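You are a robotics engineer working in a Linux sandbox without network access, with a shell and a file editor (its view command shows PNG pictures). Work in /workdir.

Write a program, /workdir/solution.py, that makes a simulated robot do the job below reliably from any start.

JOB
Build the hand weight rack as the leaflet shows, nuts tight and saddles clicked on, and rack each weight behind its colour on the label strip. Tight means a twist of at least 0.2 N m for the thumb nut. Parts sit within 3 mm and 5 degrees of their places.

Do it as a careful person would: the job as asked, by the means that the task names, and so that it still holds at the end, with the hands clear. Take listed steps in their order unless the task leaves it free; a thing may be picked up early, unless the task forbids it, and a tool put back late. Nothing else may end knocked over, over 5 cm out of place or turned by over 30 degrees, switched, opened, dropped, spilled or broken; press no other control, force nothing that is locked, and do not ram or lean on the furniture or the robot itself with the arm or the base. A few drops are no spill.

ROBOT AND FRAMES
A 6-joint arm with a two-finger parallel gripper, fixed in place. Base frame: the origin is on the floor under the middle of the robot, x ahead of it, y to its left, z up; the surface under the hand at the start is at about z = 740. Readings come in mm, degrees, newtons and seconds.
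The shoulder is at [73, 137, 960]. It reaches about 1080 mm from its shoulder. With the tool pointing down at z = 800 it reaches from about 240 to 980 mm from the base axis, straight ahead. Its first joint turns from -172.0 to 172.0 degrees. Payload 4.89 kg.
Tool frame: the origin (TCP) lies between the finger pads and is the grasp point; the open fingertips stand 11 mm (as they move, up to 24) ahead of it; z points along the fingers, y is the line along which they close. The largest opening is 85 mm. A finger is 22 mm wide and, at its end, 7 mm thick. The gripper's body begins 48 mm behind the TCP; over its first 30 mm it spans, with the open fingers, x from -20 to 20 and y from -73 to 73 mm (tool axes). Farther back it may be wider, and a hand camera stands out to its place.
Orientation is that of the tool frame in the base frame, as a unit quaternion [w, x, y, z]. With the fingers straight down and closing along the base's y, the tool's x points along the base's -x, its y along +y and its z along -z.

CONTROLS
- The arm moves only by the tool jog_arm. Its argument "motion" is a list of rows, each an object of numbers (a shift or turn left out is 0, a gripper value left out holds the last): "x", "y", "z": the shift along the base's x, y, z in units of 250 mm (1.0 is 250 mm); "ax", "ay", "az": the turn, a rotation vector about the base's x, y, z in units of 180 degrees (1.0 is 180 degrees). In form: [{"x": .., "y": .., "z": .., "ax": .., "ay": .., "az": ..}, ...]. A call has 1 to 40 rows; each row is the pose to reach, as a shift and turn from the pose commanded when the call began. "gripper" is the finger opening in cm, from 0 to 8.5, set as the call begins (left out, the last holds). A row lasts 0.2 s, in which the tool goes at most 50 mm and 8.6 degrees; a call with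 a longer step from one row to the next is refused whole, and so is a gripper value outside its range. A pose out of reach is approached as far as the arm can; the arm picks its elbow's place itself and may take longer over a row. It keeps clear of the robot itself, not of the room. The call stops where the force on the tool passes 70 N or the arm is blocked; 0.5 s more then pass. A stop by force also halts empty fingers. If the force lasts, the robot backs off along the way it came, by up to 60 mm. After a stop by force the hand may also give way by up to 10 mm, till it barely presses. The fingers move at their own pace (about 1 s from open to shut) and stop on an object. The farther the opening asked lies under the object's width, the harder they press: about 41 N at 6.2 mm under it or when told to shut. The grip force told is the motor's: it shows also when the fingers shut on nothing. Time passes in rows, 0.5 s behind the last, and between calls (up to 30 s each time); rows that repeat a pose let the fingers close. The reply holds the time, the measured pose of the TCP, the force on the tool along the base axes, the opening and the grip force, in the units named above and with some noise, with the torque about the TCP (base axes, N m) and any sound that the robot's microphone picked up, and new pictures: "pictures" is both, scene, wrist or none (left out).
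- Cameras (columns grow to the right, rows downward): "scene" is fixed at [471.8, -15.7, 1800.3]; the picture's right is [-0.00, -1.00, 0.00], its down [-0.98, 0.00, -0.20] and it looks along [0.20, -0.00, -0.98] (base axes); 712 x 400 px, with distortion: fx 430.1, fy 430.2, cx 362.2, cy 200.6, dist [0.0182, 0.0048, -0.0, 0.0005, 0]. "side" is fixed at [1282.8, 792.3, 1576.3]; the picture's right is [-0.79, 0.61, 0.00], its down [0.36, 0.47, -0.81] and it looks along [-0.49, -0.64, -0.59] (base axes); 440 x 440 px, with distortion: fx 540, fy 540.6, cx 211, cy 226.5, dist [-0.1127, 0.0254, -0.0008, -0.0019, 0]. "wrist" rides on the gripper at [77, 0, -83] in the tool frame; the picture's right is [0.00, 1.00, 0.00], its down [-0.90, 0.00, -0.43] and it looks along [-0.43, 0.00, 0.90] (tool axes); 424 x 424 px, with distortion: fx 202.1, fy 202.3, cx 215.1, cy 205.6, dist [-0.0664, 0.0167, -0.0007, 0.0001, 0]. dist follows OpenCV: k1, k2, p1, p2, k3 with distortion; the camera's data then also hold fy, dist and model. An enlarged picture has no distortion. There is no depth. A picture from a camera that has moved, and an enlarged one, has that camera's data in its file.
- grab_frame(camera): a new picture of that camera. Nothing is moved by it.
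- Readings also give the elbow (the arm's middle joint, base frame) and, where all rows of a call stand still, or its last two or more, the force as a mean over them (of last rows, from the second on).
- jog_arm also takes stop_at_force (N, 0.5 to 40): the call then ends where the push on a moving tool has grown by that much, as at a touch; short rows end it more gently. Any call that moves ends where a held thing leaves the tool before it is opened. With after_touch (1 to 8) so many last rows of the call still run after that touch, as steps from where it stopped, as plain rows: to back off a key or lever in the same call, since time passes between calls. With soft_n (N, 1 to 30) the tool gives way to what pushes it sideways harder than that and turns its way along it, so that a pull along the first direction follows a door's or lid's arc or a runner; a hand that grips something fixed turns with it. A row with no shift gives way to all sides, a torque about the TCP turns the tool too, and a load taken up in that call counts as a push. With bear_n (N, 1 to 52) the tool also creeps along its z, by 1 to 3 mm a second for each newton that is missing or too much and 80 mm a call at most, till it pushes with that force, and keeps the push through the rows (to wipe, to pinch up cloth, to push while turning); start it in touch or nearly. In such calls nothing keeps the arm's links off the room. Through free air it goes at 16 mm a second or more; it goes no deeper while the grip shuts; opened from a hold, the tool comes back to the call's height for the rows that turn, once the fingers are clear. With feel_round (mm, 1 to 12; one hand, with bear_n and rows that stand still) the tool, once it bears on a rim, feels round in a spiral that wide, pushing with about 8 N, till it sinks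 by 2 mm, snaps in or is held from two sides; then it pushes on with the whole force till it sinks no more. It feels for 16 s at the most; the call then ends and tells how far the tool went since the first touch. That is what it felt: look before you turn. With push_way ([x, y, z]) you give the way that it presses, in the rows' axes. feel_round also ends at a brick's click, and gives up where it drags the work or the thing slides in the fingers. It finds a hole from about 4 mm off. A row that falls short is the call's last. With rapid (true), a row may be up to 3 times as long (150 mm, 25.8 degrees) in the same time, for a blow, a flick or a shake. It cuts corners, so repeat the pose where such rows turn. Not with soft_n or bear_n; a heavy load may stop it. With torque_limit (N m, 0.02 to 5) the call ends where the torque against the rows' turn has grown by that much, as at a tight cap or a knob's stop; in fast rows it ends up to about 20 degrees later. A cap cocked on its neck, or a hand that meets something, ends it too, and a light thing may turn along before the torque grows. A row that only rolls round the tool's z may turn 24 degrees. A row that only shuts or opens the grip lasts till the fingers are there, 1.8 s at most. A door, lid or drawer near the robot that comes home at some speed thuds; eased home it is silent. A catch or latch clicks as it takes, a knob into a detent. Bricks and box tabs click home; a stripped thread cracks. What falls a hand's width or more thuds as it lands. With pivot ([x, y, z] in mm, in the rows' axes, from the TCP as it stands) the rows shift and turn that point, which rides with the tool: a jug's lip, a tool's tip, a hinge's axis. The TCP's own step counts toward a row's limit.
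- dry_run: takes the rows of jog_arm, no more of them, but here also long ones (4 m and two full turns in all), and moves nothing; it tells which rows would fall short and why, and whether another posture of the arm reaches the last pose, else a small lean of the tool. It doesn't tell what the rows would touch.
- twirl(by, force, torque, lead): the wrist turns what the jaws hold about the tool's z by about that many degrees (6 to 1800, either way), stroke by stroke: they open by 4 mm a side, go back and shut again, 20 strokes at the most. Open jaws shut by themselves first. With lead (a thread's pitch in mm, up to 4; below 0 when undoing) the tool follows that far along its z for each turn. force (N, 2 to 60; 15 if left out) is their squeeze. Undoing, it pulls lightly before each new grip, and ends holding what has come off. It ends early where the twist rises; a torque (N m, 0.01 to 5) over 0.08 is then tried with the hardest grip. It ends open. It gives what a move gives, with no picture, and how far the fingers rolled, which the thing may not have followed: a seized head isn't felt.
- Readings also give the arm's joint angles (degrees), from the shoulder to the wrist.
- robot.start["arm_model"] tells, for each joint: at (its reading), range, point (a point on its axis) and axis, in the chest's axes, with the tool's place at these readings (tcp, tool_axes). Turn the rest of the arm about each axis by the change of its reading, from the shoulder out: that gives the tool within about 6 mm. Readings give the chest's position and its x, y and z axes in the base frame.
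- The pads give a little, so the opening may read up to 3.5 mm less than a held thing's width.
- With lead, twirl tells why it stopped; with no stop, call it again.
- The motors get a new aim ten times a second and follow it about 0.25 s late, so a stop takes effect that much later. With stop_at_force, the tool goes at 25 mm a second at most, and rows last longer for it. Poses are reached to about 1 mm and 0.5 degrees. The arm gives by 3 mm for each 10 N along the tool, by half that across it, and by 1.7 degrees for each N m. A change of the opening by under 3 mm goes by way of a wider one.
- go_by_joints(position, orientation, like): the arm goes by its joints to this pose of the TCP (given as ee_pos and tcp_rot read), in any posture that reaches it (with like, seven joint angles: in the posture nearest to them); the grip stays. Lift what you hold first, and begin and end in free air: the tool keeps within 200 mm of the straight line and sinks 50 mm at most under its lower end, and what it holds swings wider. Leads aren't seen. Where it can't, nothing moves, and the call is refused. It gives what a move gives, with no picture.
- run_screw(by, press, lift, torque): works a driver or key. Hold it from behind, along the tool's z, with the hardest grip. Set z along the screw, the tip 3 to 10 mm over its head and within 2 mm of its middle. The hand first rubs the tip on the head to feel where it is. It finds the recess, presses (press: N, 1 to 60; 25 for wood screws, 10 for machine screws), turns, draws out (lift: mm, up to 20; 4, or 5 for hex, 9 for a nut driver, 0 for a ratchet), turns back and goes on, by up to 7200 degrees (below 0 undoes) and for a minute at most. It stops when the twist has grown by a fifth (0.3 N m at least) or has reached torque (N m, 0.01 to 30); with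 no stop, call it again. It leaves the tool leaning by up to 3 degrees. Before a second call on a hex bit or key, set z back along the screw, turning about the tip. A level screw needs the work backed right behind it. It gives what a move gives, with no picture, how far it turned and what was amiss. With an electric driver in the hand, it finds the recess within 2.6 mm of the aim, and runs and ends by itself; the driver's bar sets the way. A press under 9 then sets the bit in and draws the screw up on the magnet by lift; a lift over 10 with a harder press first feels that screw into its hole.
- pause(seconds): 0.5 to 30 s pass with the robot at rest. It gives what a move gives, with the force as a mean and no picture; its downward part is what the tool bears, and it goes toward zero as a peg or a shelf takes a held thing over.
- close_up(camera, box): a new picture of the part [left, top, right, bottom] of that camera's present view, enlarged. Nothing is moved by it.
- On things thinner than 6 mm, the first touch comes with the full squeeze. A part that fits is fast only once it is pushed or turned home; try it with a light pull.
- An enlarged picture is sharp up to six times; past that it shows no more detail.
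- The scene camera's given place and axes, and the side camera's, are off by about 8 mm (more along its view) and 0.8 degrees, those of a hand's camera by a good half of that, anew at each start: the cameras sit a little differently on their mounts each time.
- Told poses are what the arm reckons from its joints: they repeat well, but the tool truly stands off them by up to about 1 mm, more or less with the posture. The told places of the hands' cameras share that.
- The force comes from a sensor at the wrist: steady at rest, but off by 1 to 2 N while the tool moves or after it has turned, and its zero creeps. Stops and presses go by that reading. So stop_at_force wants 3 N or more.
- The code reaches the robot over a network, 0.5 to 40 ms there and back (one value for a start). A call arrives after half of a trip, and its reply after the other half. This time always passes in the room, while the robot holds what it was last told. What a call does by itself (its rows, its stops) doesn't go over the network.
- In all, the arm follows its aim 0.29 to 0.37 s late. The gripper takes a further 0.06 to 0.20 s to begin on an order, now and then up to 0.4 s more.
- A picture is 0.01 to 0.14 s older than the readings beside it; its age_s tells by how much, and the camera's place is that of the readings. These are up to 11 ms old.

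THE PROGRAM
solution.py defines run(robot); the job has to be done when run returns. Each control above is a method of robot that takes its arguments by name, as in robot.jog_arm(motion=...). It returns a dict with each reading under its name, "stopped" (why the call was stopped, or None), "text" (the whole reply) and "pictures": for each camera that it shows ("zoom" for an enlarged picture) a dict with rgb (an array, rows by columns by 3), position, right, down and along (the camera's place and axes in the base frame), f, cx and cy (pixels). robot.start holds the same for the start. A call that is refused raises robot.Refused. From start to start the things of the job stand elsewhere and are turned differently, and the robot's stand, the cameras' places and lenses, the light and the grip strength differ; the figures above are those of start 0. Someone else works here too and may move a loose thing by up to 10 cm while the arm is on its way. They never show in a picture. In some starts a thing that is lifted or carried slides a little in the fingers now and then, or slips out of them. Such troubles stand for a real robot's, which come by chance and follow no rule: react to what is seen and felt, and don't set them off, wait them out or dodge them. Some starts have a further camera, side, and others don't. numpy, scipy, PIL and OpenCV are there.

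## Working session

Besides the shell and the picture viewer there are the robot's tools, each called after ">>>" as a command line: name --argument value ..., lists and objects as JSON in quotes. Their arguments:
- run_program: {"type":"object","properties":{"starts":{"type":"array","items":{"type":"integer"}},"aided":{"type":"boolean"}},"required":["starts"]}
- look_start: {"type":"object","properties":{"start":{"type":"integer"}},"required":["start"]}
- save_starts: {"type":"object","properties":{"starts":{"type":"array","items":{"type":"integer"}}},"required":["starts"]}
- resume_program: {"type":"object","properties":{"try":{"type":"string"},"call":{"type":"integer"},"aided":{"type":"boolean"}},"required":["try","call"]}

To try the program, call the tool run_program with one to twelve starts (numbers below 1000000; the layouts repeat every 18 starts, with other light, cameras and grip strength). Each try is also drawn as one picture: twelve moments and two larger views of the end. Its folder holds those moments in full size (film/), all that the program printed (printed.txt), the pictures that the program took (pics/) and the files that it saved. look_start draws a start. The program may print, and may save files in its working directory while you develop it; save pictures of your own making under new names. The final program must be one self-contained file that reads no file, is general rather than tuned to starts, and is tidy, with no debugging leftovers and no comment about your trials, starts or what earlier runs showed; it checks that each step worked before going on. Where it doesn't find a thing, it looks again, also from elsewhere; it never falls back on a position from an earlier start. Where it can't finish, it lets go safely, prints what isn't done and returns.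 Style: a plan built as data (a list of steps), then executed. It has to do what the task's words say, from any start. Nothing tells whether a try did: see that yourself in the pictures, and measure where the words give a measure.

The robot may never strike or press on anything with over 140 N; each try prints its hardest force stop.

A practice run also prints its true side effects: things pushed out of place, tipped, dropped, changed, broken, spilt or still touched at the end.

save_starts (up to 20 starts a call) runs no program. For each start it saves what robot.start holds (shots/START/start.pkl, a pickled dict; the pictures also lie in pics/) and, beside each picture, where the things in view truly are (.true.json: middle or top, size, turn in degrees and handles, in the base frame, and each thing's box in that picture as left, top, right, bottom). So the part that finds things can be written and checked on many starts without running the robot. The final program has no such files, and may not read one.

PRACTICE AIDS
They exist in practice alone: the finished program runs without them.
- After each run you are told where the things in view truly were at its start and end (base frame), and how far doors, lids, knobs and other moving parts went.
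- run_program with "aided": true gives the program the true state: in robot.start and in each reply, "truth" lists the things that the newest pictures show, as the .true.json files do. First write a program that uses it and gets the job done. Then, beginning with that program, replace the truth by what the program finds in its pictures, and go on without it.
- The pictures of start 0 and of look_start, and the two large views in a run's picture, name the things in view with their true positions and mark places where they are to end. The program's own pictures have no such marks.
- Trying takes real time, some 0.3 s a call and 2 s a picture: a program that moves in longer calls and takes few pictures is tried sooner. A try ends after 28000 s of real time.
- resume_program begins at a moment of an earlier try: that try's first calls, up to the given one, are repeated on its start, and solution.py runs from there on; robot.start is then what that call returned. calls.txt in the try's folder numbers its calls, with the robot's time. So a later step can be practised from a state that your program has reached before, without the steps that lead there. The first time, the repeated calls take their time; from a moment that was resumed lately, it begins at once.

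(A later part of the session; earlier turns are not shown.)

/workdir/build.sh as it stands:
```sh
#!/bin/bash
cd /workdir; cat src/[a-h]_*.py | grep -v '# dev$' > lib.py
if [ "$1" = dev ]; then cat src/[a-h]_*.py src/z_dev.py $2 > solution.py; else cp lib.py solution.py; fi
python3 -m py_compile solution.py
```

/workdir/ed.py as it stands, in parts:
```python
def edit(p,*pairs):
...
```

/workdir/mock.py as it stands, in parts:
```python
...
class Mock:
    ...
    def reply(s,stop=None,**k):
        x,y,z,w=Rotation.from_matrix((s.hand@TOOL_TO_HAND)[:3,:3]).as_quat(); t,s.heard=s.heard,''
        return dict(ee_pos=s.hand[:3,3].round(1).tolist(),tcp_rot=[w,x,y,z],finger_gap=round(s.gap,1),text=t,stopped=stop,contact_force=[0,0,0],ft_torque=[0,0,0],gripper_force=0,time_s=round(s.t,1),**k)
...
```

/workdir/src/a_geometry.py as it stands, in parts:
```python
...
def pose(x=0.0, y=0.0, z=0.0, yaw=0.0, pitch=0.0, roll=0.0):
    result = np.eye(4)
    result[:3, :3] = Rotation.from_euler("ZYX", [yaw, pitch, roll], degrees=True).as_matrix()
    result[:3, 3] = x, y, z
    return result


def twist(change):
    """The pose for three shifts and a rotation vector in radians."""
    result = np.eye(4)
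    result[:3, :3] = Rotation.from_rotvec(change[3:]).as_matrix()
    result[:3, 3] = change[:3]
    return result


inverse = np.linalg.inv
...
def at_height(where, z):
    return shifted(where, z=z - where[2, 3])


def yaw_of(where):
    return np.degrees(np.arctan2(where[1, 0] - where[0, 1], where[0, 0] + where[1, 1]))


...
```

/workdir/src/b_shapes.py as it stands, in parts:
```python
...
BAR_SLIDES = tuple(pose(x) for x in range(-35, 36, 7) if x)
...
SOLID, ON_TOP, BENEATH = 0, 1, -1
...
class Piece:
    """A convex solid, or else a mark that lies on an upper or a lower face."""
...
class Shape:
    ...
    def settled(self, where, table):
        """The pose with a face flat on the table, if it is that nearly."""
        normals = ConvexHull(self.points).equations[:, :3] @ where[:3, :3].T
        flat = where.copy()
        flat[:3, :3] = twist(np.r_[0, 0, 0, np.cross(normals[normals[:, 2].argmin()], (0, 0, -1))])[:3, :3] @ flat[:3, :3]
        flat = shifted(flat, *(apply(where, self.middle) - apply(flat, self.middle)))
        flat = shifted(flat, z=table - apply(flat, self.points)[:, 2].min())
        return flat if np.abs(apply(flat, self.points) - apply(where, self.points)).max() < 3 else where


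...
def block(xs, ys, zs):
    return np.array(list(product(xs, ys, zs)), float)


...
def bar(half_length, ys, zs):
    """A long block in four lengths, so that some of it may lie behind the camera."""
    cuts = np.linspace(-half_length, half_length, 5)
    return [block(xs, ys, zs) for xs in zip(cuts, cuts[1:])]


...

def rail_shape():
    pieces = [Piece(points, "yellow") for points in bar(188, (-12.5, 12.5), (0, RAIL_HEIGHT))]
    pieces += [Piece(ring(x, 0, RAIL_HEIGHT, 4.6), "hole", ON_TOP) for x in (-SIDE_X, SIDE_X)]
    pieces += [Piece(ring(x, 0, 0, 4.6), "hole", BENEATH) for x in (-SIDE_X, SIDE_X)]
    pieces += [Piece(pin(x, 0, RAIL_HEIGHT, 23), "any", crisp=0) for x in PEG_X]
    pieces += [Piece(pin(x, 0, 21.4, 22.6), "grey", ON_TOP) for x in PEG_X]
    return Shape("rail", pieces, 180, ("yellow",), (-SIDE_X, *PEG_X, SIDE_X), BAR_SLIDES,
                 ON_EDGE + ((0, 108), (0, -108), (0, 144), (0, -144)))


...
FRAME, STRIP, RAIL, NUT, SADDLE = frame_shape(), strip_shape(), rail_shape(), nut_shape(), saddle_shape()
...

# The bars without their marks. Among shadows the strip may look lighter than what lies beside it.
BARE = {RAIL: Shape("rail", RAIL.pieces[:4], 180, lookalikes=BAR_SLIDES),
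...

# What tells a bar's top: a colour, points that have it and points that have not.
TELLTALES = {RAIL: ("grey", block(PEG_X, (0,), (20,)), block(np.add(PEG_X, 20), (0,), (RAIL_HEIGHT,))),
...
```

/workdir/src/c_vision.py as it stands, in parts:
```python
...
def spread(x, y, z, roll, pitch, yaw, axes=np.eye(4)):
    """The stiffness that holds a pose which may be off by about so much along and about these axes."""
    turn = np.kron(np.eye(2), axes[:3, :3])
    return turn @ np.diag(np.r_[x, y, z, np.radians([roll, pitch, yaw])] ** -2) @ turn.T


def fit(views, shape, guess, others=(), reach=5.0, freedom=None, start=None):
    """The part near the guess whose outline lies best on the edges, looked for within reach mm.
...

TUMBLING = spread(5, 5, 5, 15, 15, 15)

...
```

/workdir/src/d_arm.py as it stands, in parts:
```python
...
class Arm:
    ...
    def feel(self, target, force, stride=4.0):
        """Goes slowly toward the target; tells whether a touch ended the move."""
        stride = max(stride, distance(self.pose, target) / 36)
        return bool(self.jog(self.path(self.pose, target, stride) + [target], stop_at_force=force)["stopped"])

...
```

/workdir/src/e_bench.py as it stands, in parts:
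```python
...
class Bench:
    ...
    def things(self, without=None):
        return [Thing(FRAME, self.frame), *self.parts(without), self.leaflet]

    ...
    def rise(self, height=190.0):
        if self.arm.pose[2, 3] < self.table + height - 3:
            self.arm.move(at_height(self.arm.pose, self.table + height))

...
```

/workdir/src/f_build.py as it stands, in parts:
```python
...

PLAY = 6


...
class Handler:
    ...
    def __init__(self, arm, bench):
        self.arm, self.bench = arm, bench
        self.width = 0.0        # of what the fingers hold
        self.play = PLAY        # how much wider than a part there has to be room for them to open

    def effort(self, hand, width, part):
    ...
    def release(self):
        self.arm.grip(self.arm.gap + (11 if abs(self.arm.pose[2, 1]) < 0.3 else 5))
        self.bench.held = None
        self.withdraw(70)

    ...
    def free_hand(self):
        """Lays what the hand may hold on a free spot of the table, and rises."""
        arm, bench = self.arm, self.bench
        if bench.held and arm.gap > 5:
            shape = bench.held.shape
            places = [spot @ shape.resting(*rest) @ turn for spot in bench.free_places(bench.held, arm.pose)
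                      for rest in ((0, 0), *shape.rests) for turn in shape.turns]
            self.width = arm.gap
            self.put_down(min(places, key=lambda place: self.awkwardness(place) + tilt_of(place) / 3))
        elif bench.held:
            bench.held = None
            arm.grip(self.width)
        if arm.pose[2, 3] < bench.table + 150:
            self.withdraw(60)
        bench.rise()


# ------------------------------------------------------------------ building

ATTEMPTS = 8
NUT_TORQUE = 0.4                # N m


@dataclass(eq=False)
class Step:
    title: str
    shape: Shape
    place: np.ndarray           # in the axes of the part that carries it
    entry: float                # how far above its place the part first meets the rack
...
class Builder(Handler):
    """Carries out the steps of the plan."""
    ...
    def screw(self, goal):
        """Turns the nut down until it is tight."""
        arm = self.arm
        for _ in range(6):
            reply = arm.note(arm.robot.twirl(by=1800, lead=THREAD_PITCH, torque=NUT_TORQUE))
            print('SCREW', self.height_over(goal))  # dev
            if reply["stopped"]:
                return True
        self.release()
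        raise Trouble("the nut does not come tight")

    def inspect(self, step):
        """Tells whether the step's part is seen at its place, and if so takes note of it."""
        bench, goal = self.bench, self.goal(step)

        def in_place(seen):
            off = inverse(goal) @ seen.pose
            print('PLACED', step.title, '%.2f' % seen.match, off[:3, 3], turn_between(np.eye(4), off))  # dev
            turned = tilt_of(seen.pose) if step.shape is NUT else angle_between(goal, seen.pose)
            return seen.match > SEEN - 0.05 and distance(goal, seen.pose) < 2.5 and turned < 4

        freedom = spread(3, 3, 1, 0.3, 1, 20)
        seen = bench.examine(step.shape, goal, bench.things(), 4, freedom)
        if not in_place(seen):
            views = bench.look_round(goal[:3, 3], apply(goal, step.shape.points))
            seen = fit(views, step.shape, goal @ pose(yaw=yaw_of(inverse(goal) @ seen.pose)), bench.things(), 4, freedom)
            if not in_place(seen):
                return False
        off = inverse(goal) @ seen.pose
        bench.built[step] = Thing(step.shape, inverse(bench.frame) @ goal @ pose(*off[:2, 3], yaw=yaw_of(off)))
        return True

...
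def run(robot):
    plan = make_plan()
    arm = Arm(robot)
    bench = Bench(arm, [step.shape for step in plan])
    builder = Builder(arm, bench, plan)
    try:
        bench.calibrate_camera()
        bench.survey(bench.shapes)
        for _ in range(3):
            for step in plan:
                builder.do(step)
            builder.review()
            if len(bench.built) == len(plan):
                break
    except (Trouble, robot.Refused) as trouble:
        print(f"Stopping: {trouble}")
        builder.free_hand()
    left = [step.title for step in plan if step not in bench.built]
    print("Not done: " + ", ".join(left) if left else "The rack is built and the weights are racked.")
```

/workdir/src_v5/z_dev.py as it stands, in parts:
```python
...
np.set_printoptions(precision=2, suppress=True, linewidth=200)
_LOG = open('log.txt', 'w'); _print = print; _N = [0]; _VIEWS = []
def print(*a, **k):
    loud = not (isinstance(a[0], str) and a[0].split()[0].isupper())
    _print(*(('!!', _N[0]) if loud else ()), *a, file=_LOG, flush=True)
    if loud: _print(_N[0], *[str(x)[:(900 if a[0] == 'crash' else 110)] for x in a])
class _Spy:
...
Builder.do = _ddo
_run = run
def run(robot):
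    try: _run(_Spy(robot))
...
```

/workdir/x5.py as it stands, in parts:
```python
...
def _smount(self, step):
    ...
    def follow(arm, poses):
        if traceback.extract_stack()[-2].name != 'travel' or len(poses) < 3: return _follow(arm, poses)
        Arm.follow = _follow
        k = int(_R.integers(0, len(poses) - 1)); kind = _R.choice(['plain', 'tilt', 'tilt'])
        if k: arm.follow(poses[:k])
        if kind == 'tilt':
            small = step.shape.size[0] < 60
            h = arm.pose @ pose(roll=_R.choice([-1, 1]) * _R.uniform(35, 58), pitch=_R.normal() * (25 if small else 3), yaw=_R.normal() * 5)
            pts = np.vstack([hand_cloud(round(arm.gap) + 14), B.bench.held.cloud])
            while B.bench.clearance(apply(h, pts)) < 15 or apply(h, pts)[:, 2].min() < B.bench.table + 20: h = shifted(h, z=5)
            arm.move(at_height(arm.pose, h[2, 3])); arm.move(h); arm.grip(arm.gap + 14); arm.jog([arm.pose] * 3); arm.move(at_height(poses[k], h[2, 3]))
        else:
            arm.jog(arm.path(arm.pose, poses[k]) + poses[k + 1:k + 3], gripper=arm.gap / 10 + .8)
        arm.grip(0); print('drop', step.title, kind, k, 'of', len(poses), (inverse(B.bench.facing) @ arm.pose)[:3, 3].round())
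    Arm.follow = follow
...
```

```bash
cd /workdir && python3 - <<'E'
from ed import edit
edit('b_shapes.py',
'''        flat = where.copy()
        flat[:3, :3] = twist(np.r_[0, 0, 0, np.cross(normals[normals[:, 2].argmin()], (0, 0, -1))])[:3, :3] @ flat[:3, :3]
''','''        flat = twist(np.r_[0, 0, 0, np.cross(normals[normals[:, 2].argmin()], (0, 0, -1))]) @ where
''',
('# The bars without their marks.','# What tells a bar'),
'''BARE = {RAIL: Shape("rail", RAIL.pieces[:4], 180, lookalikes=BAR_SLIDES), STRIP: bare_strip_shape()}

''',
'''def rail_shape():''','''def bare_strip_shape():
    """The strip without its labels. Among shadows it may look lighter than what lies beside it."""
    pieces = [Piece(points, "any") for points in bar(145, (-12, 12), (0, 14))]
    pieces += [Piece(block((-145, 145), (-12, 12), (z,)), "any", kind) for z, kind in ((14, ON_TOP), (0, BENEATH))]
    return Shape("label strip", pieces, 180, lookalikes=BAR_SLIDES)


def rail_shape():''')
edit('c_vision.py','TUMBLING = spread(5, 5, 5, 15, 15, 15)','TUMBLING = spread(5, 5, 5, 15, 15, 15)  # the freedom of a part that may lie any way')
edit('f_build.py','PLAY = 6\n','PLAY = 6                        # how much wider than a part the fingers need room to open\n',
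'''        self.play = PLAY        # how much wider than a part there has to be room for them to open
''','''        self.play = PLAY
''',
'''            seen = fit(views, step.shape, goal @ pose(yaw=yaw_of(inverse(goal) @ seen.pose)), bench.things(), 4, freedom)
''','''            guess = goal @ pose(yaw=yaw_of(inverse(goal) @ seen.pose))
            seen = fit(views, step.shape, guess, bench.things(), 4, freedom)
''',
'''            if reply["stopped"]:
                return True
''','''            if "torque" in (reply["stopped"] or ""):
                return True
''',
'''        bench.rise()


# ---''','''        bench.rise()

    def leave_off(self):
        """Frees the hand; where no free spot can be reached, it sets the part down right beneath it."""
        arm, bench = self.arm, self.bench
        with suppress(Trouble, arm.robot.Refused):
            self.free_hand()
        with suppress(Trouble, arm.robot.Refused):
            if bench.held:
                arm.feel(at_height(arm.pose, bench.table), 6)
                self.release()


# ---''',
'''    except (Trouble, robot.Refused) as trouble:
        print(f"Stopping: {trouble}")
        builder.free_hand()
''','''    except Exception as trouble:        # whatever it is, the hand has to let go safely
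        print(f"Stopping: {trouble}")
        builder.leave_off()
''')
E
sed -i "s/^_DROPS = .*/_DROPS = {'nut on the front rail': 1, 'nut on the back rail': 1, 'saddle 1 on the front rail': 1, 'saddle 3 on the back rail': 1, 'pink weight in place 1': 1, 'green weight in place 4': 1}; _STEPS = slice(0, 17)/; s/_LIMIT\[0\] = .*/_LIMIT[0] = 5400/" x5.py
python3 - <<'E'
s=open('/workdir/x5.py').read()
s=s.replace("print('drop', step.title, kind, k, 'of', len(poses),","print('drop', step.shape.name, kind,")
open('/workdir/x5.py','w').write(s)
s=open('/workdir/src/z_dev.py').read()
s=s.replace("    if loud: _print(","    if loud and not (_QUIET and str(a[0]).endswith('has slipped')): _print(").replace("_VIEWS = []\n","_VIEWS = []; _QUIET = []\n",1)
s=s.replace("_run = run\n","_leave = Builder.leave_off\ndef _dleave(self): print('crash', traceback.format_exc()[-500:]); _leave(self)\nBuilder.leave_off = _dleave\n_run = run\n")
open('/workdir/src/z_dev.py','w').write(s)
E
echo "_QUIET.append(1)" >> x5.py; ./build.sh dev x5.py
```

```text
(no output)
```

>>> run_program --starts '[224,225,226,227,228,229,230,231,232,233]' --aided true

```text
start 224: the program ran to its end; ended at 3418 s after 1736 calls; force stops 0; side effects: none; picture: runs/020_start224/film.png
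truly, at the start (base frame, mm): hand weight rack frame middle [750.0, -333.0, 780.0], turned -132.0 degrees; rack rail middle [635.0, -239.0, 751.0], turned -135.0 degrees; rack rail middle [613.0, -195.0, 751.0], turned -135.0 degrees; label strip middle [535.0, -131.0, 747.0], turned -135.0 degrees; vinyl hand weight middle [947.0, -120.0, 761.0], turned -39.0 degrees; vinyl hand weight middle [746.0, 55.0, 761.0], turned -45.0 degrees; vinyl hand weight middle [1067.0, -171.0, 764.0], turned -32.0 degrees; vinyl hand weight middle [874.0, 40.0, 764.0], turned -50.0 degrees; thumb nut middle [761.0, -15.0, 749.0], turned -142.0 degrees; rack saddle middle [425.0, -291.0, 754.0], turned -87.0 degrees; rack saddle middle [465.0, -409.0, 754.0], turned -139.0 degrees; rack saddle middle [531.0, -469.0, 754.0], turned 62.0 degrees; rack saddle middle [621.0, -565.0, 754.0], turned -145.0 degrees; thumb nut middle [883.0, -93.0, 749.0], turned -154.0 degrees; rack saddle middle [363.0, -391.0, 754.0], turned -61.0 degrees; rack saddle middle [398.0, -472.0, 754.0], turned -173.0 degrees
truly, at the end (base frame, mm): hand weight rack frame middle [749.0, -332.0, 780.0], turned -133.0 degrees; rack rail middle [801.0, -379.0, 801.0], turned -133.0 degrees; rack rail middle [724.0, -309.0, 801.0], turned -133.0 degrees; label strip middle [696.0, -284.0, 765.0], turned -132.0 degrees; vinyl hand weight middle [1014.0, -109.0, 761.0], turned -39.0 degrees; vinyl hand weight middle [746.0, 55.0, 761.0], turned -45.0 degrees; vinyl hand weight middle [1067.0, -171.0, 764.0], turned -32.0 degrees; vinyl hand weight middle [874.0, 40.0, 764.0], turned -50.0 degrees; thumb nut middle [840.0, -182.0, 815.0], turned -90.0 degrees; rack saddle middle [797.0, -229.0, 813.0],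 turned -133.0 degrees; rack saddle middle [825.0, -353.0, 813.0], turned -133.0 degrees; rack saddle middle [700.0, -335.0, 813.0], turned 47.0 degrees; rack saddle middle [728.0, -459.0, 813.0], turned -132.0 degrees; thumb nut middle [684.0, -506.0, 815.0], turned 126.0 degrees; rack saddle middle [714.0, -262.0, 788.0], turned 60.0 degrees; rack saddle middle [748.0, -282.0, 813.0], turned -133.0 degrees
220 drop thumb nut tilt [-172.  -35.  134.]
432 drop thumb nut tilt [-246.  -57.  106.]
606 drop saddle tilt [-53. -64. 112.]
1040 drop saddle tilt [-47.  69. 135.]
1484 saddle 1 on the back rail: no saddle is to be seen
1736 crash ^^^^^
  File "solution.py", line 1900, in _dlook
    v = _look(self, *a, **k); v.n = _N[0]; v.fits = []
  File "solution.py", line 927, in look
    picture = self.robot.close_up(camera=camera, box=box)["pictures"]["zoom"]
              ~~~~~~~~~~~~~~~~~~~^^^^^^^^^^^^^^^^^^^^^^^^
  File "solution.py", line 1881, in call
    if time.time() - _T0 > _LIMIT[0]: raise RuntimeError('dev time limit')
                                      ^^^^^^^^^^^^^^^^^^^^^^^^^^^^^^^^^^^^
RuntimeError: dev time limit

start 225: the program ran to its end; ended at 1959 s after 992 calls; force stops 0; side effects: none; picture: runs/020_start225/film.png
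truly, at the start (base frame, mm): hand weight rack frame middle [724.0, -202.0, 780.0], turned -141.0 degrees; rack rail middle [616.0, -119.0, 751.0], turned -135.0 degrees; rack rail middle [588.0, -65.0, 751.0], turned -134.0 degrees; label strip middle [548.0, -22.0, 747.0], turned -131.0 degrees; vinyl hand weight middle [913.0, 48.0, 761.0], turned -48.0 degrees; vinyl hand weight middle [798.0, 242.0, 761.0], turned -50.0 degrees; vinyl hand weight middle [1022.0, -55.0, 764.0], turned -60.0 degrees; vinyl hand weight middle [872.0, 179.0, 764.0], turned -43.0 degrees; thumb nut middle [702.0, 155.0, 749.0], turned -101.0 degrees; rack saddle middle [397.0, -173.0, 754.0], turned -47.0 degrees; rack saddle middle [427.0, -275.0, 754.0], turned -160.0 degrees; rack saddle middle [493.0, -330.0, 754.0], turned -127.0 degrees; rack saddle middle [600.0, -446.0, 754.0], turned -119.0 degrees; thumb nut middle [760.0, 97.0, 749.0], turned -119.0 degrees; rack saddle middle [319.0, -295.0, 754.0], turned -107.0 degrees; rack saddle middle [336.0, -402.0, 754.0], turned -115.0 degrees
truly, at the end (base frame, mm): hand weight rack frame middle [724.0, -202.0, 780.0], turned -141.0 degrees; rack rail middle [769.0, -256.0, 801.0], turned -141.0 degrees; rack rail middle [702.0, -175.0, 801.0], turned -140.0 degrees; label strip middle [679.0, -148.0, 765.0], turned -141.0 degrees; vinyl hand weight middle [913.0, 48.0, 761.0], turned -48.0 degrees; vinyl hand weight middle [798.0, 242.0, 761.0], turned -50.0 degrees; vinyl hand weight middle [1022.0, -55.0, 764.0], turned -60.0 degrees; vinyl hand weight middle [872.0, 179.0, 764.0], turned -43.0 degrees; thumb nut middle [635.0, -365.0, 815.0], turned -99.0 degrees; rack saddle middle [786.0, -106.0, 813.0], turned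 39.0 degrees; rack saddle middle [730.0, -152.0, 813.0], turned -141.0 degrees; rack saddle middle [538.0, -318.0, 756.0], turned -102.0 degrees; rack saddle middle [600.0, -446.0, 754.0], turned -119.0 degrees; thumb nut middle [835.0, -66.0, 815.0], turned -95.0 degrees; rack saddle middle [852.0, -187.0, 813.0], turned -141.0 degrees; rack saddle middle [796.0, -233.0, 813.0], turned -141.0 degrees
224 drop thumb nut tilt [-200. -226.   60.]
369 drop thumb nut tilt [ -23. -123.   58.]
617 nut on the back rail: the thumb nut does not lie so that it can be fitted
676 drop saddle tilt [-51. -68. 132.]
905 drop saddle tilt [204. -19. 113.]
939 saddle 3 on the back rail: the arm fell short of its aim
958 saddle 3 on the back rail: the arm fell short of its aim
962 saddle 3 on the back rail: the arm fell short of its aim
968 saddle 3 on the back rail: the arm fell short of its aim
974 saddle 3 on the back rail: the arm fell short of its aim
980 saddle 3 on the back rail: the arm fell short of its aim
986 saddle 3 on the back rail: the arm fell short of its aim
986 fail gave up on the saddle 3 on the back rail
992 crash y", line 1918, in g
    _save(self); return f(self, *a, **k)
                        ~^^^^^^^^^^^^^^^
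  File "solution.py", line 1646, in free_hand
    bench.rise()
    ~~~~~~~~~~^^
  File "solution.py", line 1008, in rise
    self.arm.move(at_height(self.arm.pose, self.table + height))
    ~~~~~~~~~~~~~^^^^^^^^^^^^^^^^^^^^^^^^^^^^^^^^^^^^^^^^^^^^^^^
  File "solution.py", line 889, in move
    raise OutOfReach("the arm fell short of its aim")
<run_path>.OutOfReach: the arm fell short of its aim

start 226: the program ran to its end; ended at 2977 s after 1566 calls; force stops 0; side effects: none; picture: runs/020_start226/film.png
truly, at the start (base frame, mm): hand weight rack frame middle [724.0, -142.0, 780.0], turned -140.0 degrees; rack rail middle [615.0, -58.0, 751.0], turned -137.0 degrees; rack rail middle [572.0, 7.0, 751.0], turned -134.0 degrees; label strip middle [492.0, 11.0, 747.0], turned -130.0 degrees; vinyl hand weight middle [965.0, 146.0, 761.0], turned -62.0 degrees; vinyl hand weight middle [797.0, 288.0, 761.0], turned -31.0 degrees; vinyl hand weight middle [1031.0, 41.0, 764.0], turned -44.0 degrees; vinyl hand weight middle [891.0, 259.0, 764.0], turned -49.0 degrees; thumb nut middle [772.0, 145.0, 749.0], turned -148.0 degrees; rack saddle middle [333.0, -161.0, 754.0], turned -147.0 degrees; rack saddle middle [406.0, -215.0, 754.0], turned -141.0 degrees; rack saddle middle [466.0, -280.0, 754.0], turned -141.0 degrees; rack saddle middle [560.0, -342.0, 754.0], turned -44.0 degrees; thumb nut middle [826.0, 111.0, 749.0], turned -121.0 degrees; rack saddle middle [256.0, -240.0, 754.0], turned 40.0 degrees; rack saddle middle [356.0, -292.0, 754.0], turned -167.0 degrees
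truly, at the end (base frame, mm): hand weight rack frame middle [725.0, -143.0, 780.0], turned -139.0 degrees; rack rail middle [770.0, -196.0, 801.0], turned -139.0 degrees; rack rail middle [702.0, -117.0, 801.0], turned -139.0 degrees; label strip middle [678.0, -90.0, 765.0], turned -139.0 degrees; vinyl hand weight middle [763.0, -132.0, 835.0], turned -139.0 degrees; vinyl hand weight middle [819.0, -85.0, 835.0], turned -139.0 degrees; vinyl hand weight middle [644.0, -208.0, 810.0], turned -177.0 degrees; vinyl hand weight middle [709.0, -179.0, 838.0], turned -140.0 degrees; thumb nut middle [833.0, -5.0, 815.0], turned -168.0 degrees; rack saddle middle [784.0, -46.0, 813.0], turned -140.0 degrees; rack saddle middle [797.0, -173.0, 813.0], turned -139.0 degrees; rack saddle middle [675.0, -140.0, 813.0], turned -140.0 degrees; rack saddle middle [688.0, -266.0, 813.0], turned 40.0 degrees; thumb nut middle [639.0, -307.0, 815.0], turned 46.0 degrees; rack saddle middle [852.0, -126.0, 813.0], turned 40.0 degrees; rack saddle middle [730.0, -93.0, 813.0], turned 40.0 degrees
214 drop thumb nut tilt [-203. -130.   73.]
291 drop thumb nut tilt [-44. -34. 120.]
355 drop saddle tilt [-66. -43. 133.]
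600 drop saddle tilt [-46.  71. 145.]
982 saddle 3 on the back rail: no saddle is to be seen
1276 saddle 3 on the back rail: no saddle is to be seen
1276 fail gave up on the saddle 3 on the back rail
1296 drop pink weight plain [-108.   16.  139.]
1492 drop green weight plain [108.  16. 173.]
1566 crash 893, in _djog
    p0 = self.pose; r = _jog(self, poses, **o)
                        ~~~~^^^^^^^^^^^^^^^^^^
  File "solution.py", line 871, in jog
    return self.note(self.robot.jog_arm(motion=motion, **options))
                     ~~~~~~~~~~~~~~~~~~^^^^^^^^^^^^^^^^^^^^^^^^^^
  File "solution.py", line 1881, in call
    if time.time() - _T0 > _LIMIT[0]: raise RuntimeError('dev time limit')
                                      ^^^^^^^^^^^^^^^^^^^^^^^^^^^^^^^^^^^^
RuntimeError: dev time limit

start 227: the program ran to its end; ended at 1471 s after 978 calls; force stops 0; side effects: hw knob1 on the floor; picture: runs/020_start227/film.png
truly, at the start (base frame, mm): hand weight rack frame middle [635.0, -186.0, 780.0], turned -133.0 degrees; rack rail middle [515.0, -108.0, 751.0], turned -134.0 degrees; rack rail middle [497.0, -52.0, 751.0], turned -135.0 degrees; label strip middle [439.0, -18.0, 747.0], turned -138.0 degrees; vinyl hand weight middle [868.0, -32.0, 761.0], turned -52.0 degrees; vinyl hand weight middle [669.0, 196.0, 761.0], turned -41.0 degrees; vinyl hand weight middle [953.0, -97.0, 764.0], turned -38.0 degrees; vinyl hand weight middle [793.0, 162.0, 764.0], turned -36.0 degrees; thumb nut middle [573.0, 119.0, 749.0], turned -149.0 degrees; rack saddle middle [285.0, -202.0, 754.0], turned -145.0 degrees; rack saddle middle [349.0, -273.0, 754.0], turned -139.0 degrees; rack saddle middle [419.0, -332.0, 754.0], turned -157.0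 degrees; rack saddle middle [472.0, -396.0, 754.0], turned -133.0 degrees; thumb nut middle [694.0, 63.0, 749.0], turned -133.0 degrees; rack saddle middle [254.0, -282.0, 754.0], turned -120.0 degrees; rack saddle middle [267.0, -365.0, 754.0], turned -141.0 degrees
truly, at the end (base frame, mm): hand weight rack frame middle [635.0, -186.0, 780.0], turned -133.0 degrees; rack rail middle [686.0, -233.0, 801.0], turned -133.0 degrees; rack rail middle [610.0, -162.0, 801.0], turned -133.0 degrees; label strip middle [583.0, -138.0, 765.0], turned -133.0 degrees; vinyl hand weight middle [868.0, -32.0, 761.0], turned -52.0 degrees; vinyl hand weight middle [669.0, 196.0, 761.0], turned -41.0 degrees; vinyl hand weight middle [953.0, -97.0, 764.0], turned -38.0 degrees; vinyl hand weight middle [793.0, 162.0, 764.0], turned -36.0 degrees; thumb nut middle [727.0, -36.0, 815.0], turned -160.0 degrees; rack saddle middle [285.0, -202.0, 754.0], turned -145.0 degrees; rack saddle middle [349.0, -273.0, 754.0], turned -139.0 degrees; rack saddle middle [419.0, -332.0, 754.0], turned -157.0 degrees; rack saddle middle [472.0, -396.0, 754.0], turned -133.0 degrees; thumb nut middle [872.0, -257.0, 13.0], turned -179.0 degrees; rack saddle middle [254.0, -282.0, 754.0], turned -120.0 degrees; rack saddle middle [267.0, -365.0, 754.0], turned -141.0 degrees
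f its aim
867 saddle 4 on the back rail: the arm fell short of its aim
870 saddle 4 on the back rail: the arm fell short of its aim
873 saddle 4 on the back rail: the arm fell short of its aim
876 saddle 4 on the back rail: the arm fell short of its aim
879 saddle 4 on the back rail: the arm fell short of its aim
882 saddle 4 on the back rail: the arm fell short of its aim
882 fail gave up on the saddle 4 on the back rail
885 pink weight in place 1: the arm fell short of its aim
888 pink weight in place 1: the arm fell short of its aim
891 pink weight in place 1: the arm fell short of its aim
894 pink weight in place 1: the arm fell short of its aim
897 pink weight in place 1: the arm fell short of its aim
900 pink weight in place 1: the arm fell short of its aim
903 pink weight in place 1: the arm fell short of its aim
906 pink weight in place 1: the arm fell short of its aim
906 fail gave up on the pink weight in place 1
909 pink weight in place 2: the arm fell short of its aim
912 pink weight in place 2: the arm fell short of its aim
915 pink weight in place 2: the arm fell short of its aim
918 pink weight in place 2: the arm fell short of its aim
921 pink weight in place 2: the arm fell short of its aim
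924 pink weight in place 2: the arm fell short of its aim
927 pink weight in place 2: the arm fell short of its aim
930 pink weight in place 2: the arm fell short of its aim
930 fail gave up on the pink weight in place 2
933 green weight in place 3: the arm fell short of its aim
936 green weight in place 3: the arm fell short of its aim
939 green weight in place 3: the arm fell short of its aim
942 green weight in place 3: the arm fell short of its aim
945 green weight in place 3: the arm fell short of its aim
948 green weight in place 3: the arm fell short of its aim
951 green weight in place 3: the arm fell short of its aim
954 green weight in place 3: the arm fell short of its aim
954 fail gave up on the green weight in place 3
957 green weight in place 4: the arm fell short of its aim
960 green weight in place 4: the arm fell short of its aim
963 green weight in place 4: the arm fell short of its aim
966 green weight in place 4: the arm fell short of its aim
969 green weight in place 4: the arm fell short of its aim
972 green weight in place 4: the arm fell short of its aim
975 green weight in place 4: the arm fell short of its aim
978 green weight in place 4: the arm fell short of its aim
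978 fail gave up on the green weight in place 4
978 built 4

start 228: the program ran to its end; ended at 1390 s after 973 calls; force stops 0; side effects: none; picture: runs/020_start228/film.png
truly, at the start (base frame, mm): hand weight rack frame middle [629.0, -272.0, 780.0], turned -131.0 degrees; rack rail middle [554.0, -164.0, 751.0], turned -135.0 degrees; rack rail middle [509.0, -130.0, 751.0], turned -137.0 degrees; label strip middle [538.0, 0.0, 747.0], turned -133.0 degrees; vinyl hand weight middle [855.0, 38.0, 761.0], turned -38.0 degrees; vinyl hand weight middle [721.0, 137.0, 761.0], turned -44.0 degrees; vinyl hand weight middle [862.0, -72.0, 764.0], turned -39.0 degrees; vinyl hand weight middle [779.0, 76.0, 764.0], turned -49.0 degrees; thumb nut middle [692.0, 21.0, 749.0], turned -135.0 degrees; rack saddle middle [316.0, -270.0, 754.0], turned 128.0 degrees; rack saddle middle [363.0, -367.0, 754.0], turned -121.0 degrees; rack saddle middle [426.0, -417.0, 754.0], turned -114.0 degrees; rack saddle middle [548.0, -550.0, 754.0], turned -116.0 degrees; thumb nut middle [747.0, -50.0, 749.0], turned -141.0 degrees; rack saddle middle [198.0, -396.0, 754.0], turned -118.0 degrees; rack saddle middle [252.0, -322.0, 754.0], turned -158.0 degrees
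truly, at the end (base frame, mm): hand weight rack frame middle [629.0, -272.0, 780.0], turned -131.0 degrees; rack rail middle [680.0, -317.0, 801.0], turned -131.0 degrees; rack rail middle [602.0, -250.0, 801.0], turned -130.0 degrees; label strip middle [574.0, -226.0, 765.0], turned -131.0 degrees; vinyl hand weight middle [855.0, 38.0, 761.0], turned -38.0 degrees; vinyl hand weight middle [721.0, 137.0, 761.0], turned -44.0 degrees; vinyl hand weight middle [862.0, -72.0, 764.0], turned -39.0 degrees; vinyl hand weight middle [779.0, 76.0, 764.0], turned -49.0 degrees; thumb nut middle [714.0, -119.0, 815.0], turned -160.0 degrees; rack saddle middle [316.0, -270.0, 754.0], turned 128.0 degrees; rack saddle middle [363.0, -367.0, 754.0], turned -121.0 degrees; rack saddle middle [426.0, -417.0, 754.0], turned -114.0 degrees; rack saddle middle [548.0, -550.0, 754.0], turned -116.0 degrees; thumb nut middle [551.0, -389.0, 749.0], turned 161.0 degrees; rack saddle middle [198.0, -396.0, 754.0], turned -118.0 degrees; rack saddle middle [252.0, -322.0, 754.0], turned -158.0 degrees
f its aim
862 saddle 4 on the back rail: the arm fell short of its aim
865 saddle 4 on the back rail: the arm fell short of its aim
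868 saddle 4 on the back rail: the arm fell short of its aim
871 saddle 4 on the back rail: the arm fell short of its aim
874 saddle 4 on the back rail: the arm fell short of its aim
877 saddle 4 on the back rail: the arm fell short of its aim
877 fail gave up on the saddle 4 on the back rail
880 pink weight in place 1: the arm fell short of its aim
883 pink weight in place 1: the arm fell short of its aim
886 pink weight in place 1: the arm fell short of its aim
889 pink weight in place 1: the arm fell short of its aim
892 pink weight in place 1: the arm fell short of its aim
895 pink weight in place 1: the arm fell short of its aim
898 pink weight in place 1: the arm fell short of its aim
901 pink weight in place 1: the arm fell short of its aim
901 fail gave up on the pink weight in place 1
904 pink weight in place 2: the arm fell short of its aim
907 pink weight in place 2: the arm fell short of its aim
910 pink weight in place 2: the arm fell short of its aim
913 pink weight in place 2: the arm fell short of its aim
916 pink weight in place 2: the arm fell short of its aim
919 pink weight in place 2: the arm fell short of its aim
922 pink weight in place 2: the arm fell short of its aim
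925 pink weight in place 2: the arm fell short of its aim
925 fail gave up on the pink weight in place 2
928 green weight in place 3: the arm fell short of its aim
931 green weight in place 3: the arm fell short of its aim
934 green weight in place 3: the arm fell short of its aim
937 green weight in place 3: the arm fell short of its aim
940 green weight in place 3: the arm fell short of its aim
943 green weight in place 3: the arm fell short of its aim
946 green weight in place 3: the arm fell short of its aim
949 green weight in place 3: the arm fell short of its aim
949 fail gave up on the green weight in place 3
952 green weight in place 4: the arm fell short of its aim
955 green weight in place 4: the arm fell short of its aim
958 green weight in place 4: the arm fell short of its aim
961 green weight in place 4: the arm fell short of its aim
964 green weight in place 4: the arm fell short of its aim
967 green weight in place 4: the arm fell short of its aim
970 green weight in place 4: the arm fell short of its aim
973 green weight in place 4: the arm fell short of its aim
973 fail gave up on the green weight in place 4
973 built 4

start 229: the program ran to its end; ended at 2308 s after 1362 calls; force stops 0; side effects: none; picture: runs/020_start229/film.png
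truly, at the start (base frame, mm): hand weight rack frame middle [736.0, -141.0, 780.0], turned 46.0 degrees; rack rail middle [634.0, -51.0, 751.0], turned -129.0 degrees; rack rail middle [578.0, 15.0, 751.0], turned -139.0 degrees; label strip middle [501.0, 44.0, 747.0], turned -135.0 degrees; vinyl hand weight middle [959.0, 107.0, 761.0], turned -29.0 degrees; vinyl hand weight middle [774.0, 277.0, 761.0], turned -49.0 degrees; vinyl hand weight middle [1045.0, 26.0, 764.0], turned -46.0 degrees; vinyl hand weight middle [897.0, 252.0, 764.0], turned -45.0 degrees; thumb nut middle [670.0, 205.0, 749.0], turned -121.0 degrees; rack saddle middle [372.0, -120.0, 754.0], turned -157.0 degrees; rack saddle middle [448.0, -193.0, 754.0], turned 153.0 degrees; rack saddle middle [501.0, -256.0, 754.0], turned -81.0 degrees; rack saddle middle [576.0, -382.0, 754.0], turned 91.0 degrees; thumb nut middle [803.0, 164.0, 749.0], turned -157.0 degrees; rack saddle middle [281.0, -192.0, 754.0], turned -137.0 degrees; rack saddle middle [348.0, -279.0, 754.0], turned -106.0 degrees
truly, at the end (base frame, mm): 
214 drop thumb nut tilt [ -24. -134.   77.]
272 nut on the back rail: the thumb nut is no longer where it lay
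299 nut on the back rail: the thumb nut is no longer where it lay
326 nut on the back rail: the thumb nut is no longer where it lay
353 nut on the back rail: the thumb nut is no longer where it lay
380 nut on the back rail: the thumb nut is no longer where it lay
447 nut on the back rail: the thumb nut is no longer where it lay
474 nut on the back rail: the thumb nut is no longer where it lay
501 nut on the back rail: the thumb nut is no longer where it lay
501 fail gave up on the nut on the back rail
529 drop saddle tilt [151. -33. 122.]
673 drop saddle tilt [-12. -34. 148.]
928 drop pink weight tilt [ -81. -125.  150.]
999 pink weight in place 2: the fingers met something on their way to the pink weight
1019 pink weight in place 2: the fingers met something on their way to the pink weight
1039 pink weight in place 2: the fingers met something on their way to the pink weight
1059 pink weight in place 2: the fingers met something on their way to the pink weight
1078 pink weight in place 2: the fingers met something on their way to the pink weight
1098 pink weight in place 2: the fingers met something on their way to the pink weight
1116 pink weight in place 2: the fingers met something on their way to the pink weight
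1134 pink weight in place 2: the fingers met something on their way to the pink weight
1134 fail gave up on the pink weight in place 2
1215 drop green weight tilt [-173.  -76.  134.]
1250 green weight in place 4: the green weight was not grasped as meant
1362 built 15

start 230: the program ran to its end; ended at 3431 s after 1870 calls; force stops 0; side effects: none; picture: runs/020_start230/film.png
truly, at the start (base frame, mm): hand weight rack frame middle [710.0, -205.0, 780.0], turned -128.0 degrees; rack rail middle [626.0, -71.0, 751.0], turned -135.0 degrees; rack rail middle [575.0, -53.0, 751.0], turned -137.0 degrees; label strip middle [552.0, 1.0, 747.0], turned -138.0 degrees; vinyl hand weight middle [906.0, 81.0, 761.0], turned -52.0 degrees; vinyl hand weight middle [818.0, 235.0, 761.0], turned -43.0 degrees; vinyl hand weight middle [998.0, 42.0, 764.0], turned -57.0 degrees; vinyl hand weight middle [880.0, 172.0, 764.0], turned -41.0 degrees; thumb nut middle [679.0, 149.0, 749.0], turned -130.0 degrees; rack saddle middle [396.0, -227.0, 754.0], turned -130.0 degrees; rack saddle middle [379.0, -155.0, 754.0], turned -131.0 degrees; rack saddle middle [456.0, -300.0, 754.0], turned -26.0 degrees; rack saddle middle [526.0, -400.0, 754.0], turned 176.0 degrees; thumb nut middle [869.0, -36.0, 749.0], turned 117.0 degrees; rack saddle middle [305.0, -257.0, 754.0], turned -59.0 degrees; rack saddle middle [346.0, -358.0, 754.0], turned -101.0 degrees
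truly, at the end (base frame, mm): hand weight rack frame middle [710.0, -205.0, 780.0], turned -128.0 degrees; rack rail middle [764.0, -246.0, 801.0], turned -127.0 degrees; rack rail middle [681.0, -183.0, 801.0], turned -128.0 degrees; label strip middle [653.0, -162.0, 765.0], turned -128.0 degrees; vinyl hand weight middle [906.0, 81.0, 761.0], turned -52.0 degrees; vinyl hand weight middle [818.0, 235.0, 761.0], turned -43.0 degrees; vinyl hand weight middle [998.0, 42.0, 764.0], turned -57.0 degrees; vinyl hand weight middle [880.0, 172.0, 764.0], turned -41.0 degrees; thumb nut middle [787.0, -47.0, 815.0], turned 133.0 degrees; rack saddle middle [747.0, -98.0, 813.0], turned -128.0 degrees; rack saddle middle [786.0, -218.0, 813.0], turned -128.0 degrees; rack saddle middle [659.0, -212.0, 813.0], turned 52.0 degrees; rack saddle middle [615.0, -269.0, 813.0], turned -127.0 degrees; thumb nut middle [822.0, -11.0, 749.0], turned 148.0 degrees; rack saddle middle [795.0, -121.0, 766.0], turned -121.0 degrees; rack saddle middle [703.0, -155.0, 813.0], turned -128.0 degrees
222 drop thumb nut tilt [-237. -185.   62.]
246 nut on the front rail: the thumb nut was not grasped as meant
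312 drop thumb nut tilt [-168.   29.  127.]
373 nut on the back rail: the thumb nut is not seen in the fingers
410 nut on the back rail: the thumb nut is not seen in the fingers
467 nut on the back rail: the thumb nut is not seen in the fingers
525 nut on the back rail: the thumb nut is not seen in the fingers
550 nut on the back rail: the thumb nut is not seen in the fingers
577 nut on the back rail: the thumb nut is not seen in the fingers
616 nut on the back rail: the thumb nut is not seen in the fingers
616 fail gave up on the nut on the back rail
646 drop saddle tilt [-108.  -36.  123.]
1107 drop saddle plain [ 36.  68. 116.]
1110 saddle 1 on the front rail: the saddle does not sit in the fingers as it did
1111 saddle 1 on the front rail: a move was stopped (stopped in row 4: the held thing left the tool; the commanded 
1517 saddle 1 on the back rail: no saddle is to be seen
1821 saddle 1 on the back rail: the saddle was not grasped as meant
1870 crash ^^^^^
  File "solution.py", line 1900, in _dlook
    v = _look(self, *a, **k); v.n = _N[0]; v.fits = []
  File "solution.py", line 927, in look
    picture = self.robot.close_up(camera=camera, box=box)["pictures"]["zoom"]
              ~~~~~~~~~~~~~~~~~~~^^^^^^^^^^^^^^^^^^^^^^^^
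  File "solution.py", line 1881, in call
    if time.time() - _T0 > _LIMIT[0]: raise RuntimeError('dev time limit')
                                      ^^^^^^^^^^^^^^^^^^^^^^^^^^^^^^^^^^^^
RuntimeError: dev time limit

start 231: the program ran to its end; ended at 3222 s after 1695 calls; force stops 0; side effects: none; picture: runs/020_start231/film.png
truly, at the start (base frame, mm): hand weight rack frame middle [707.0, -285.0, 780.0], turned -128.0 degrees; rack rail middle [592.0, -171.0, 751.0], turned -136.0 degrees; rack rail middle [555.0, -135.0, 751.0], turned -137.0 degrees; label strip middle [527.0, -92.0, 747.0], turned -136.0 degrees; vinyl hand weight middle [953.0, 37.0, 761.0], turned -13.0 degrees; vinyl hand weight middle [809.0, 185.0, 761.0], turned -34.0 degrees; vinyl hand weight middle [958.0, -120.0, 764.0], turned -44.0 degrees; vinyl hand weight middle [873.0, 108.0, 764.0], turned -41.0 degrees; thumb nut middle [791.0, 29.0, 749.0], turned -99.0 degrees; rack saddle middle [373.0, -285.0, 754.0], turned 70.0 degrees; rack saddle middle [439.0, -344.0, 754.0], turned -38.0 degrees; rack saddle middle [478.0, -414.0, 754.0], turned -135.0 degrees; rack saddle middle [598.0, -525.0, 754.0], turned -16.0 degrees; thumb nut middle [812.0, -27.0, 749.0], turned -132.0 degrees; rack saddle middle [293.0, -309.0, 754.0], turned -142.0 degrees; rack saddle middle [355.0, -419.0, 754.0], turned -116.0 degrees
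truly, at the end (base frame, mm): hand weight rack frame middle [707.0, -285.0, 780.0], turned -128.0 degrees; rack rail middle [762.0, -327.0, 801.0], turned -128.0 degrees; rack rail middle [679.0, -264.0, 801.0], turned -128.0 degrees; label strip middle [651.0, -242.0, 765.0], turned -128.0 degrees; vinyl hand weight middle [953.0, 37.0, 761.0], turned -13.0 degrees; vinyl hand weight middle [809.0, 185.0, 761.0], turned -34.0 degrees; vinyl hand weight middle [958.0, -120.0, 764.0], turned -44.0 degrees; vinyl hand weight middle [873.0, 108.0, 764.0], turned -41.0 degrees; thumb nut middle [590.0, -365.0, 749.0], turned 178.0 degrees; rack saddle middle [746.0, -179.0, 813.0], turned 52.0 degrees; rack saddle middle [702.0, -236.0, 813.0], turned 52.0 degrees; rack saddle middle [796.0, -392.0, 754.0], turned 128.0 degrees; rack saddle middle [613.0, -350.0, 813.0], turned 52.0 degrees; thumb nut middle [785.0, -128.0, 815.0], turned -13.0 degrees; rack saddle middle [828.0, -242.0, 813.0], turned -128.0 degrees; rack saddle middle [784.0, -299.0, 813.0], turned -128.0 degrees
222 drop thumb nut tilt [-220.  -70.   85.]
299 drop thumb nut plain [172.  69. 132.]
591 nut on the back rail: no thumb nut is to be seen
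881 nut on the back rail: no thumb nut is to be seen
881 fail gave up on the nut on the back rail
903 drop saddle plain [ 111. -133.   70.]
1188 drop saddle tilt [ 36.  69. 141.]
1486 saddle 3 on the back rail: no saddle is to be seen
1695 crash ^^^^^
  File "solution.py", line 1900, in _dlook
    v = _look(self, *a, **k); v.n = _N[0]; v.fits = []
  File "solution.py", line 927, in look
    picture = self.robot.close_up(camera=camera, box=box)["pictures"]["zoom"]
              ~~~~~~~~~~~~~~~~~~~^^^^^^^^^^^^^^^^^^^^^^^^
  File "solution.py", line 1881, in call
    if time.time() - _T0 > _LIMIT[0]: raise RuntimeError('dev time limit')
                                      ^^^^^^^^^^^^^^^^^^^^^^^^^^^^^^^^^^^^
RuntimeError: dev time limit

start 232: the program ran to its end; ended at 3254 s after 1727 calls; force stops 0; side effects: none; picture: runs/020_start232/film.png
truly, at the start (base frame, mm): hand weight rack frame middle [552.0, -295.0, 780.0], turned -138.0 degrees; rack rail middle [471.0, -164.0, 751.0], turned -131.0 degrees; rack rail middle [428.0, -131.0, 751.0], turned -135.0 degrees; label strip middle [392.0, -75.0, 747.0], turned -136.0 degrees; vinyl hand weight middle [821.0, 5.0, 761.0], turned -45.0 degrees; vinyl hand weight middle [601.0, 131.0, 761.0], turned -50.0 degrees; vinyl hand weight middle [866.0, -57.0, 764.0], turned -40.0 degrees; vinyl hand weight middle [746.0, 106.0, 764.0], turned -40.0 degrees; thumb nut middle [527.0, 42.0, 749.0], turned -156.0 degrees; rack saddle middle [227.0, -263.0, 754.0], turned -140.0 degrees; rack saddle middle [253.0, -327.0, 754.0], turned -137.0 degrees; rack saddle middle [345.0, -441.0, 754.0], turned -137.0 degrees; rack saddle middle [414.0, -504.0, 754.0], turned 19.0 degrees;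 thumb nut middle [722.0, -104.0, 749.0], turned -130.0 degrees; rack saddle middle [118.0, -382.0, 754.0], turned -115.0 degrees; rack saddle middle [207.0, -436.0, 754.0], turned -78.0 degrees
truly, at the end (base frame, mm): hand weight rack frame middle [552.0, -295.0, 780.0], turned -138.0 degrees; rack rail middle [599.0, -346.0, 801.0], turned -138.0 degrees; rack rail middle [529.0, -268.0, 801.0], turned -138.0 degrees; label strip middle [504.0, -242.0, 765.0], turned -138.0 degrees; vinyl hand weight middle [821.0, 5.0, 761.0], turned -45.0 degrees; vinyl hand weight middle [601.0, 131.0, 761.0], turned -50.0 degrees; vinyl hand weight middle [866.0, -57.0, 764.0], turned -40.0 degrees; vinyl hand weight middle [746.0, 106.0, 764.0], turned -40.0 degrees; thumb nut middle [656.0, -153.0, 815.0], turned -165.0 degrees; rack saddle middle [609.0, -196.0, 813.0], turned -138.0 degrees; rack saddle middle [555.0, -244.0, 813.0], turned -138.0 degrees; rack saddle middle [599.0, -235.0, 754.0], turned -10.0 degrees; rack saddle middle [519.0, -418.0, 813.0], turned 43.0 degrees; thumb nut middle [681.0, -62.0, 749.0], turned 119.0 degrees; rack saddle middle [515.0, -221.0, 788.0], turned -147.0 degrees; rack saddle middle [626.0, -322.0, 813.0], turned -138.0 degrees
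238 drop thumb nut tilt [-208.  -31.  107.]
276 nut on the front rail: the thumb nut was not grasped as meant
300 nut on the front rail: a move was stopped (stopped in row 10: the held thing left the tool; the commanded pose
342 nut on the back rail: the thumb nut is no longer where it lay
369 nut on the back rail: the thumb nut is no longer where it lay
396 nut on the back rail: the thumb nut is no longer where it lay
423 nut on the back rail: the thumb nut is no longer where it lay
451 nut on the back rail: the thumb nut is no longer where it lay
478 nut on the back rail: the thumb nut is no longer where it lay
505 nut on the back rail: the thumb nut is no longer where it lay
532 nut on the back rail: the thumb nut is no longer where it lay
532 fail gave up on the nut on the back rail
559 drop saddle tilt [-67. -51. 118.]
1137 drop saddle tilt [-25.  69. 145.]
1498 saddle 1 on the back rail: no saddle is to be seen
1727 crash 893, in _djog
    p0 = self.pose; r = _jog(self, poses, **o)
                        ~~~~^^^^^^^^^^^^^^^^^^
  File "solution.py", line 871, in jog
    return self.note(self.robot.jog_arm(motion=motion, **options))
                     ~~~~~~~~~~~~~~~~~~^^^^^^^^^^^^^^^^^^^^^^^^^^
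  File "solution.py", line 1881, in call
    if time.time() - _T0 > _LIMIT[0]: raise RuntimeError('dev time limit')
                                      ^^^^^^^^^^^^^^^^^^^^^^^^^^^^^^^^^^^^
RuntimeError: dev time limit

start 233: the program ran to its end; ended at 1291 s after 870 calls; force stops 0; side effects: none; picture: runs/020_start233/film.png
truly, at the start (base frame, mm): hand weight rack frame middle [639.0, -296.0, 780.0], turned -131.0 degrees; rack rail middle [568.0, -145.0, 751.0], turned -134.0 degrees; rack rail middle [498.0, -131.0, 751.0], turned -135.0 degrees; label strip middle [465.0, -103.0, 747.0], turned -134.0 degrees; vinyl hand weight middle [869.0, 38.0, 761.0], turned -35.0 degrees; vinyl hand weight middle [658.0, 120.0, 761.0], turned -47.0 degrees; vinyl hand weight middle [934.0, -71.0, 764.0], turned -13.0 degrees; vinyl hand weight middle [779.0, 73.0, 764.0], turned -52.0 degrees; thumb nut middle [593.0, 41.0, 749.0], turned -175.0 degrees; rack saddle middle [306.0, -299.0, 754.0], turned -134.0 degrees; rack saddle middle [403.0, -321.0, 754.0], turned 82.0 degrees; rack saddle middle [401.0, -420.0, 754.0], turned -114.0 degrees; rack saddle middle [494.0, -541.0, 754.0], turned -156.0 degrees; thumb nut middle [826.0, -142.0, 749.0], turned 167.0 degrees; rack saddle middle [217.0, -363.0, 754.0], turned 151.0 degrees; rack saddle middle [350.0, -385.0, 754.0], turned -132.0 degrees
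truly, at the end (base frame, mm): hand weight rack frame middle [639.0, -296.0, 780.0], turned -131.0 degrees; rack rail middle [613.0, -273.0, 801.0], turned -131.0 degrees; rack rail middle [692.0, -340.0, 801.0], turned -131.0 degrees; label strip middle [585.0, -249.0, 765.0], turned -131.0 degrees; vinyl hand weight middle [869.0, 38.0, 761.0], turned -35.0 degrees; vinyl hand weight middle [658.0, 120.0, 761.0], turned -47.0 degrees; vinyl hand weight middle [934.0, -71.0, 764.0], turned -13.0 degrees; vinyl hand weight middle [779.0, 73.0, 764.0], turned -52.0 degrees; thumb nut middle [588.0, -435.0, 767.0], turned 153.0 degrees; rack saddle middle [306.0, -299.0, 754.0], turned -134.0 degrees; rack saddle middle [403.0, -321.0, 754.0], turned 82.0 degrees; rack saddle middle [401.0, -420.0, 754.0], turned -114.0 degrees; rack saddle middle [494.0, -541.0, 754.0], turned -156.0 degrees; thumb nut middle [724.0, -142.0, 815.0], turned 130.0 degrees; rack saddle middle [217.0, -363.0, 754.0], turned 151.0 degrees; rack saddle middle [350.0, -385.0, 754.0], turned -132.0 degrees
f its aim
759 saddle 4 on the back rail: the arm fell short of its aim
762 saddle 4 on the back rail: the arm fell short of its aim
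765 saddle 4 on the back rail: the arm fell short of its aim
768 saddle 4 on the back rail: the arm fell short of its aim
771 saddle 4 on the back rail: the arm fell short of its aim
774 saddle 4 on the back rail: the arm fell short of its aim
774 fail gave up on the saddle 4 on the back rail
777 pink weight in place 1: the arm fell short of its aim
780 pink weight in place 1: the arm fell short of its aim
783 pink weight in place 1: the arm fell short of its aim
786 pink weight in place 1: the arm fell short of its aim
789 pink weight in place 1: the arm fell short of its aim
792 pink weight in place 1: the arm fell short of its aim
795 pink weight in place 1: the arm fell short of its aim
798 pink weight in place 1: the arm fell short of its aim
798 fail gave up on the pink weight in place 1
801 pink weight in place 2: the arm fell short of its aim
804 pink weight in place 2: the arm fell short of its aim
807 pink weight in place 2: the arm fell short of its aim
810 pink weight in place 2: the arm fell short of its aim
813 pink weight in place 2: the arm fell short of its aim
816 pink weight in place 2: the arm fell short of its aim
819 pink weight in place 2: the arm fell short of its aim
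822 pink weight in place 2: the arm fell short of its aim
822 fail gave up on the pink weight in place 2
825 green weight in place 3: the arm fell short of its aim
828 green weight in place 3: the arm fell short of its aim
831 green weight in place 3: the arm fell short of its aim
834 green weight in place 3: the arm fell short of its aim
837 green weight in place 3: the arm fell short of its aim
840 green weight in place 3: the arm fell short of its aim
843 green weight in place 3: the arm fell short of its aim
846 green weight in place 3: the arm fell short of its aim
846 fail gave up on the green weight in place 3
849 green weight in place 4: the arm fell short of its aim
852 green weight in place 4: the arm fell short of its aim
855 green weight in place 4: the arm fell short of its aim
858 green weight in place 4: the arm fell short of its aim
861 green weight in place 4: the arm fell short of its aim
864 green weight in place 4: the arm fell short of its aim
867 green weight in place 4: the arm fell short of its aim
870 green weight in place 4: the arm fell short of its aim
870 fail gave up on the green weight in place 4
870 built 4
```

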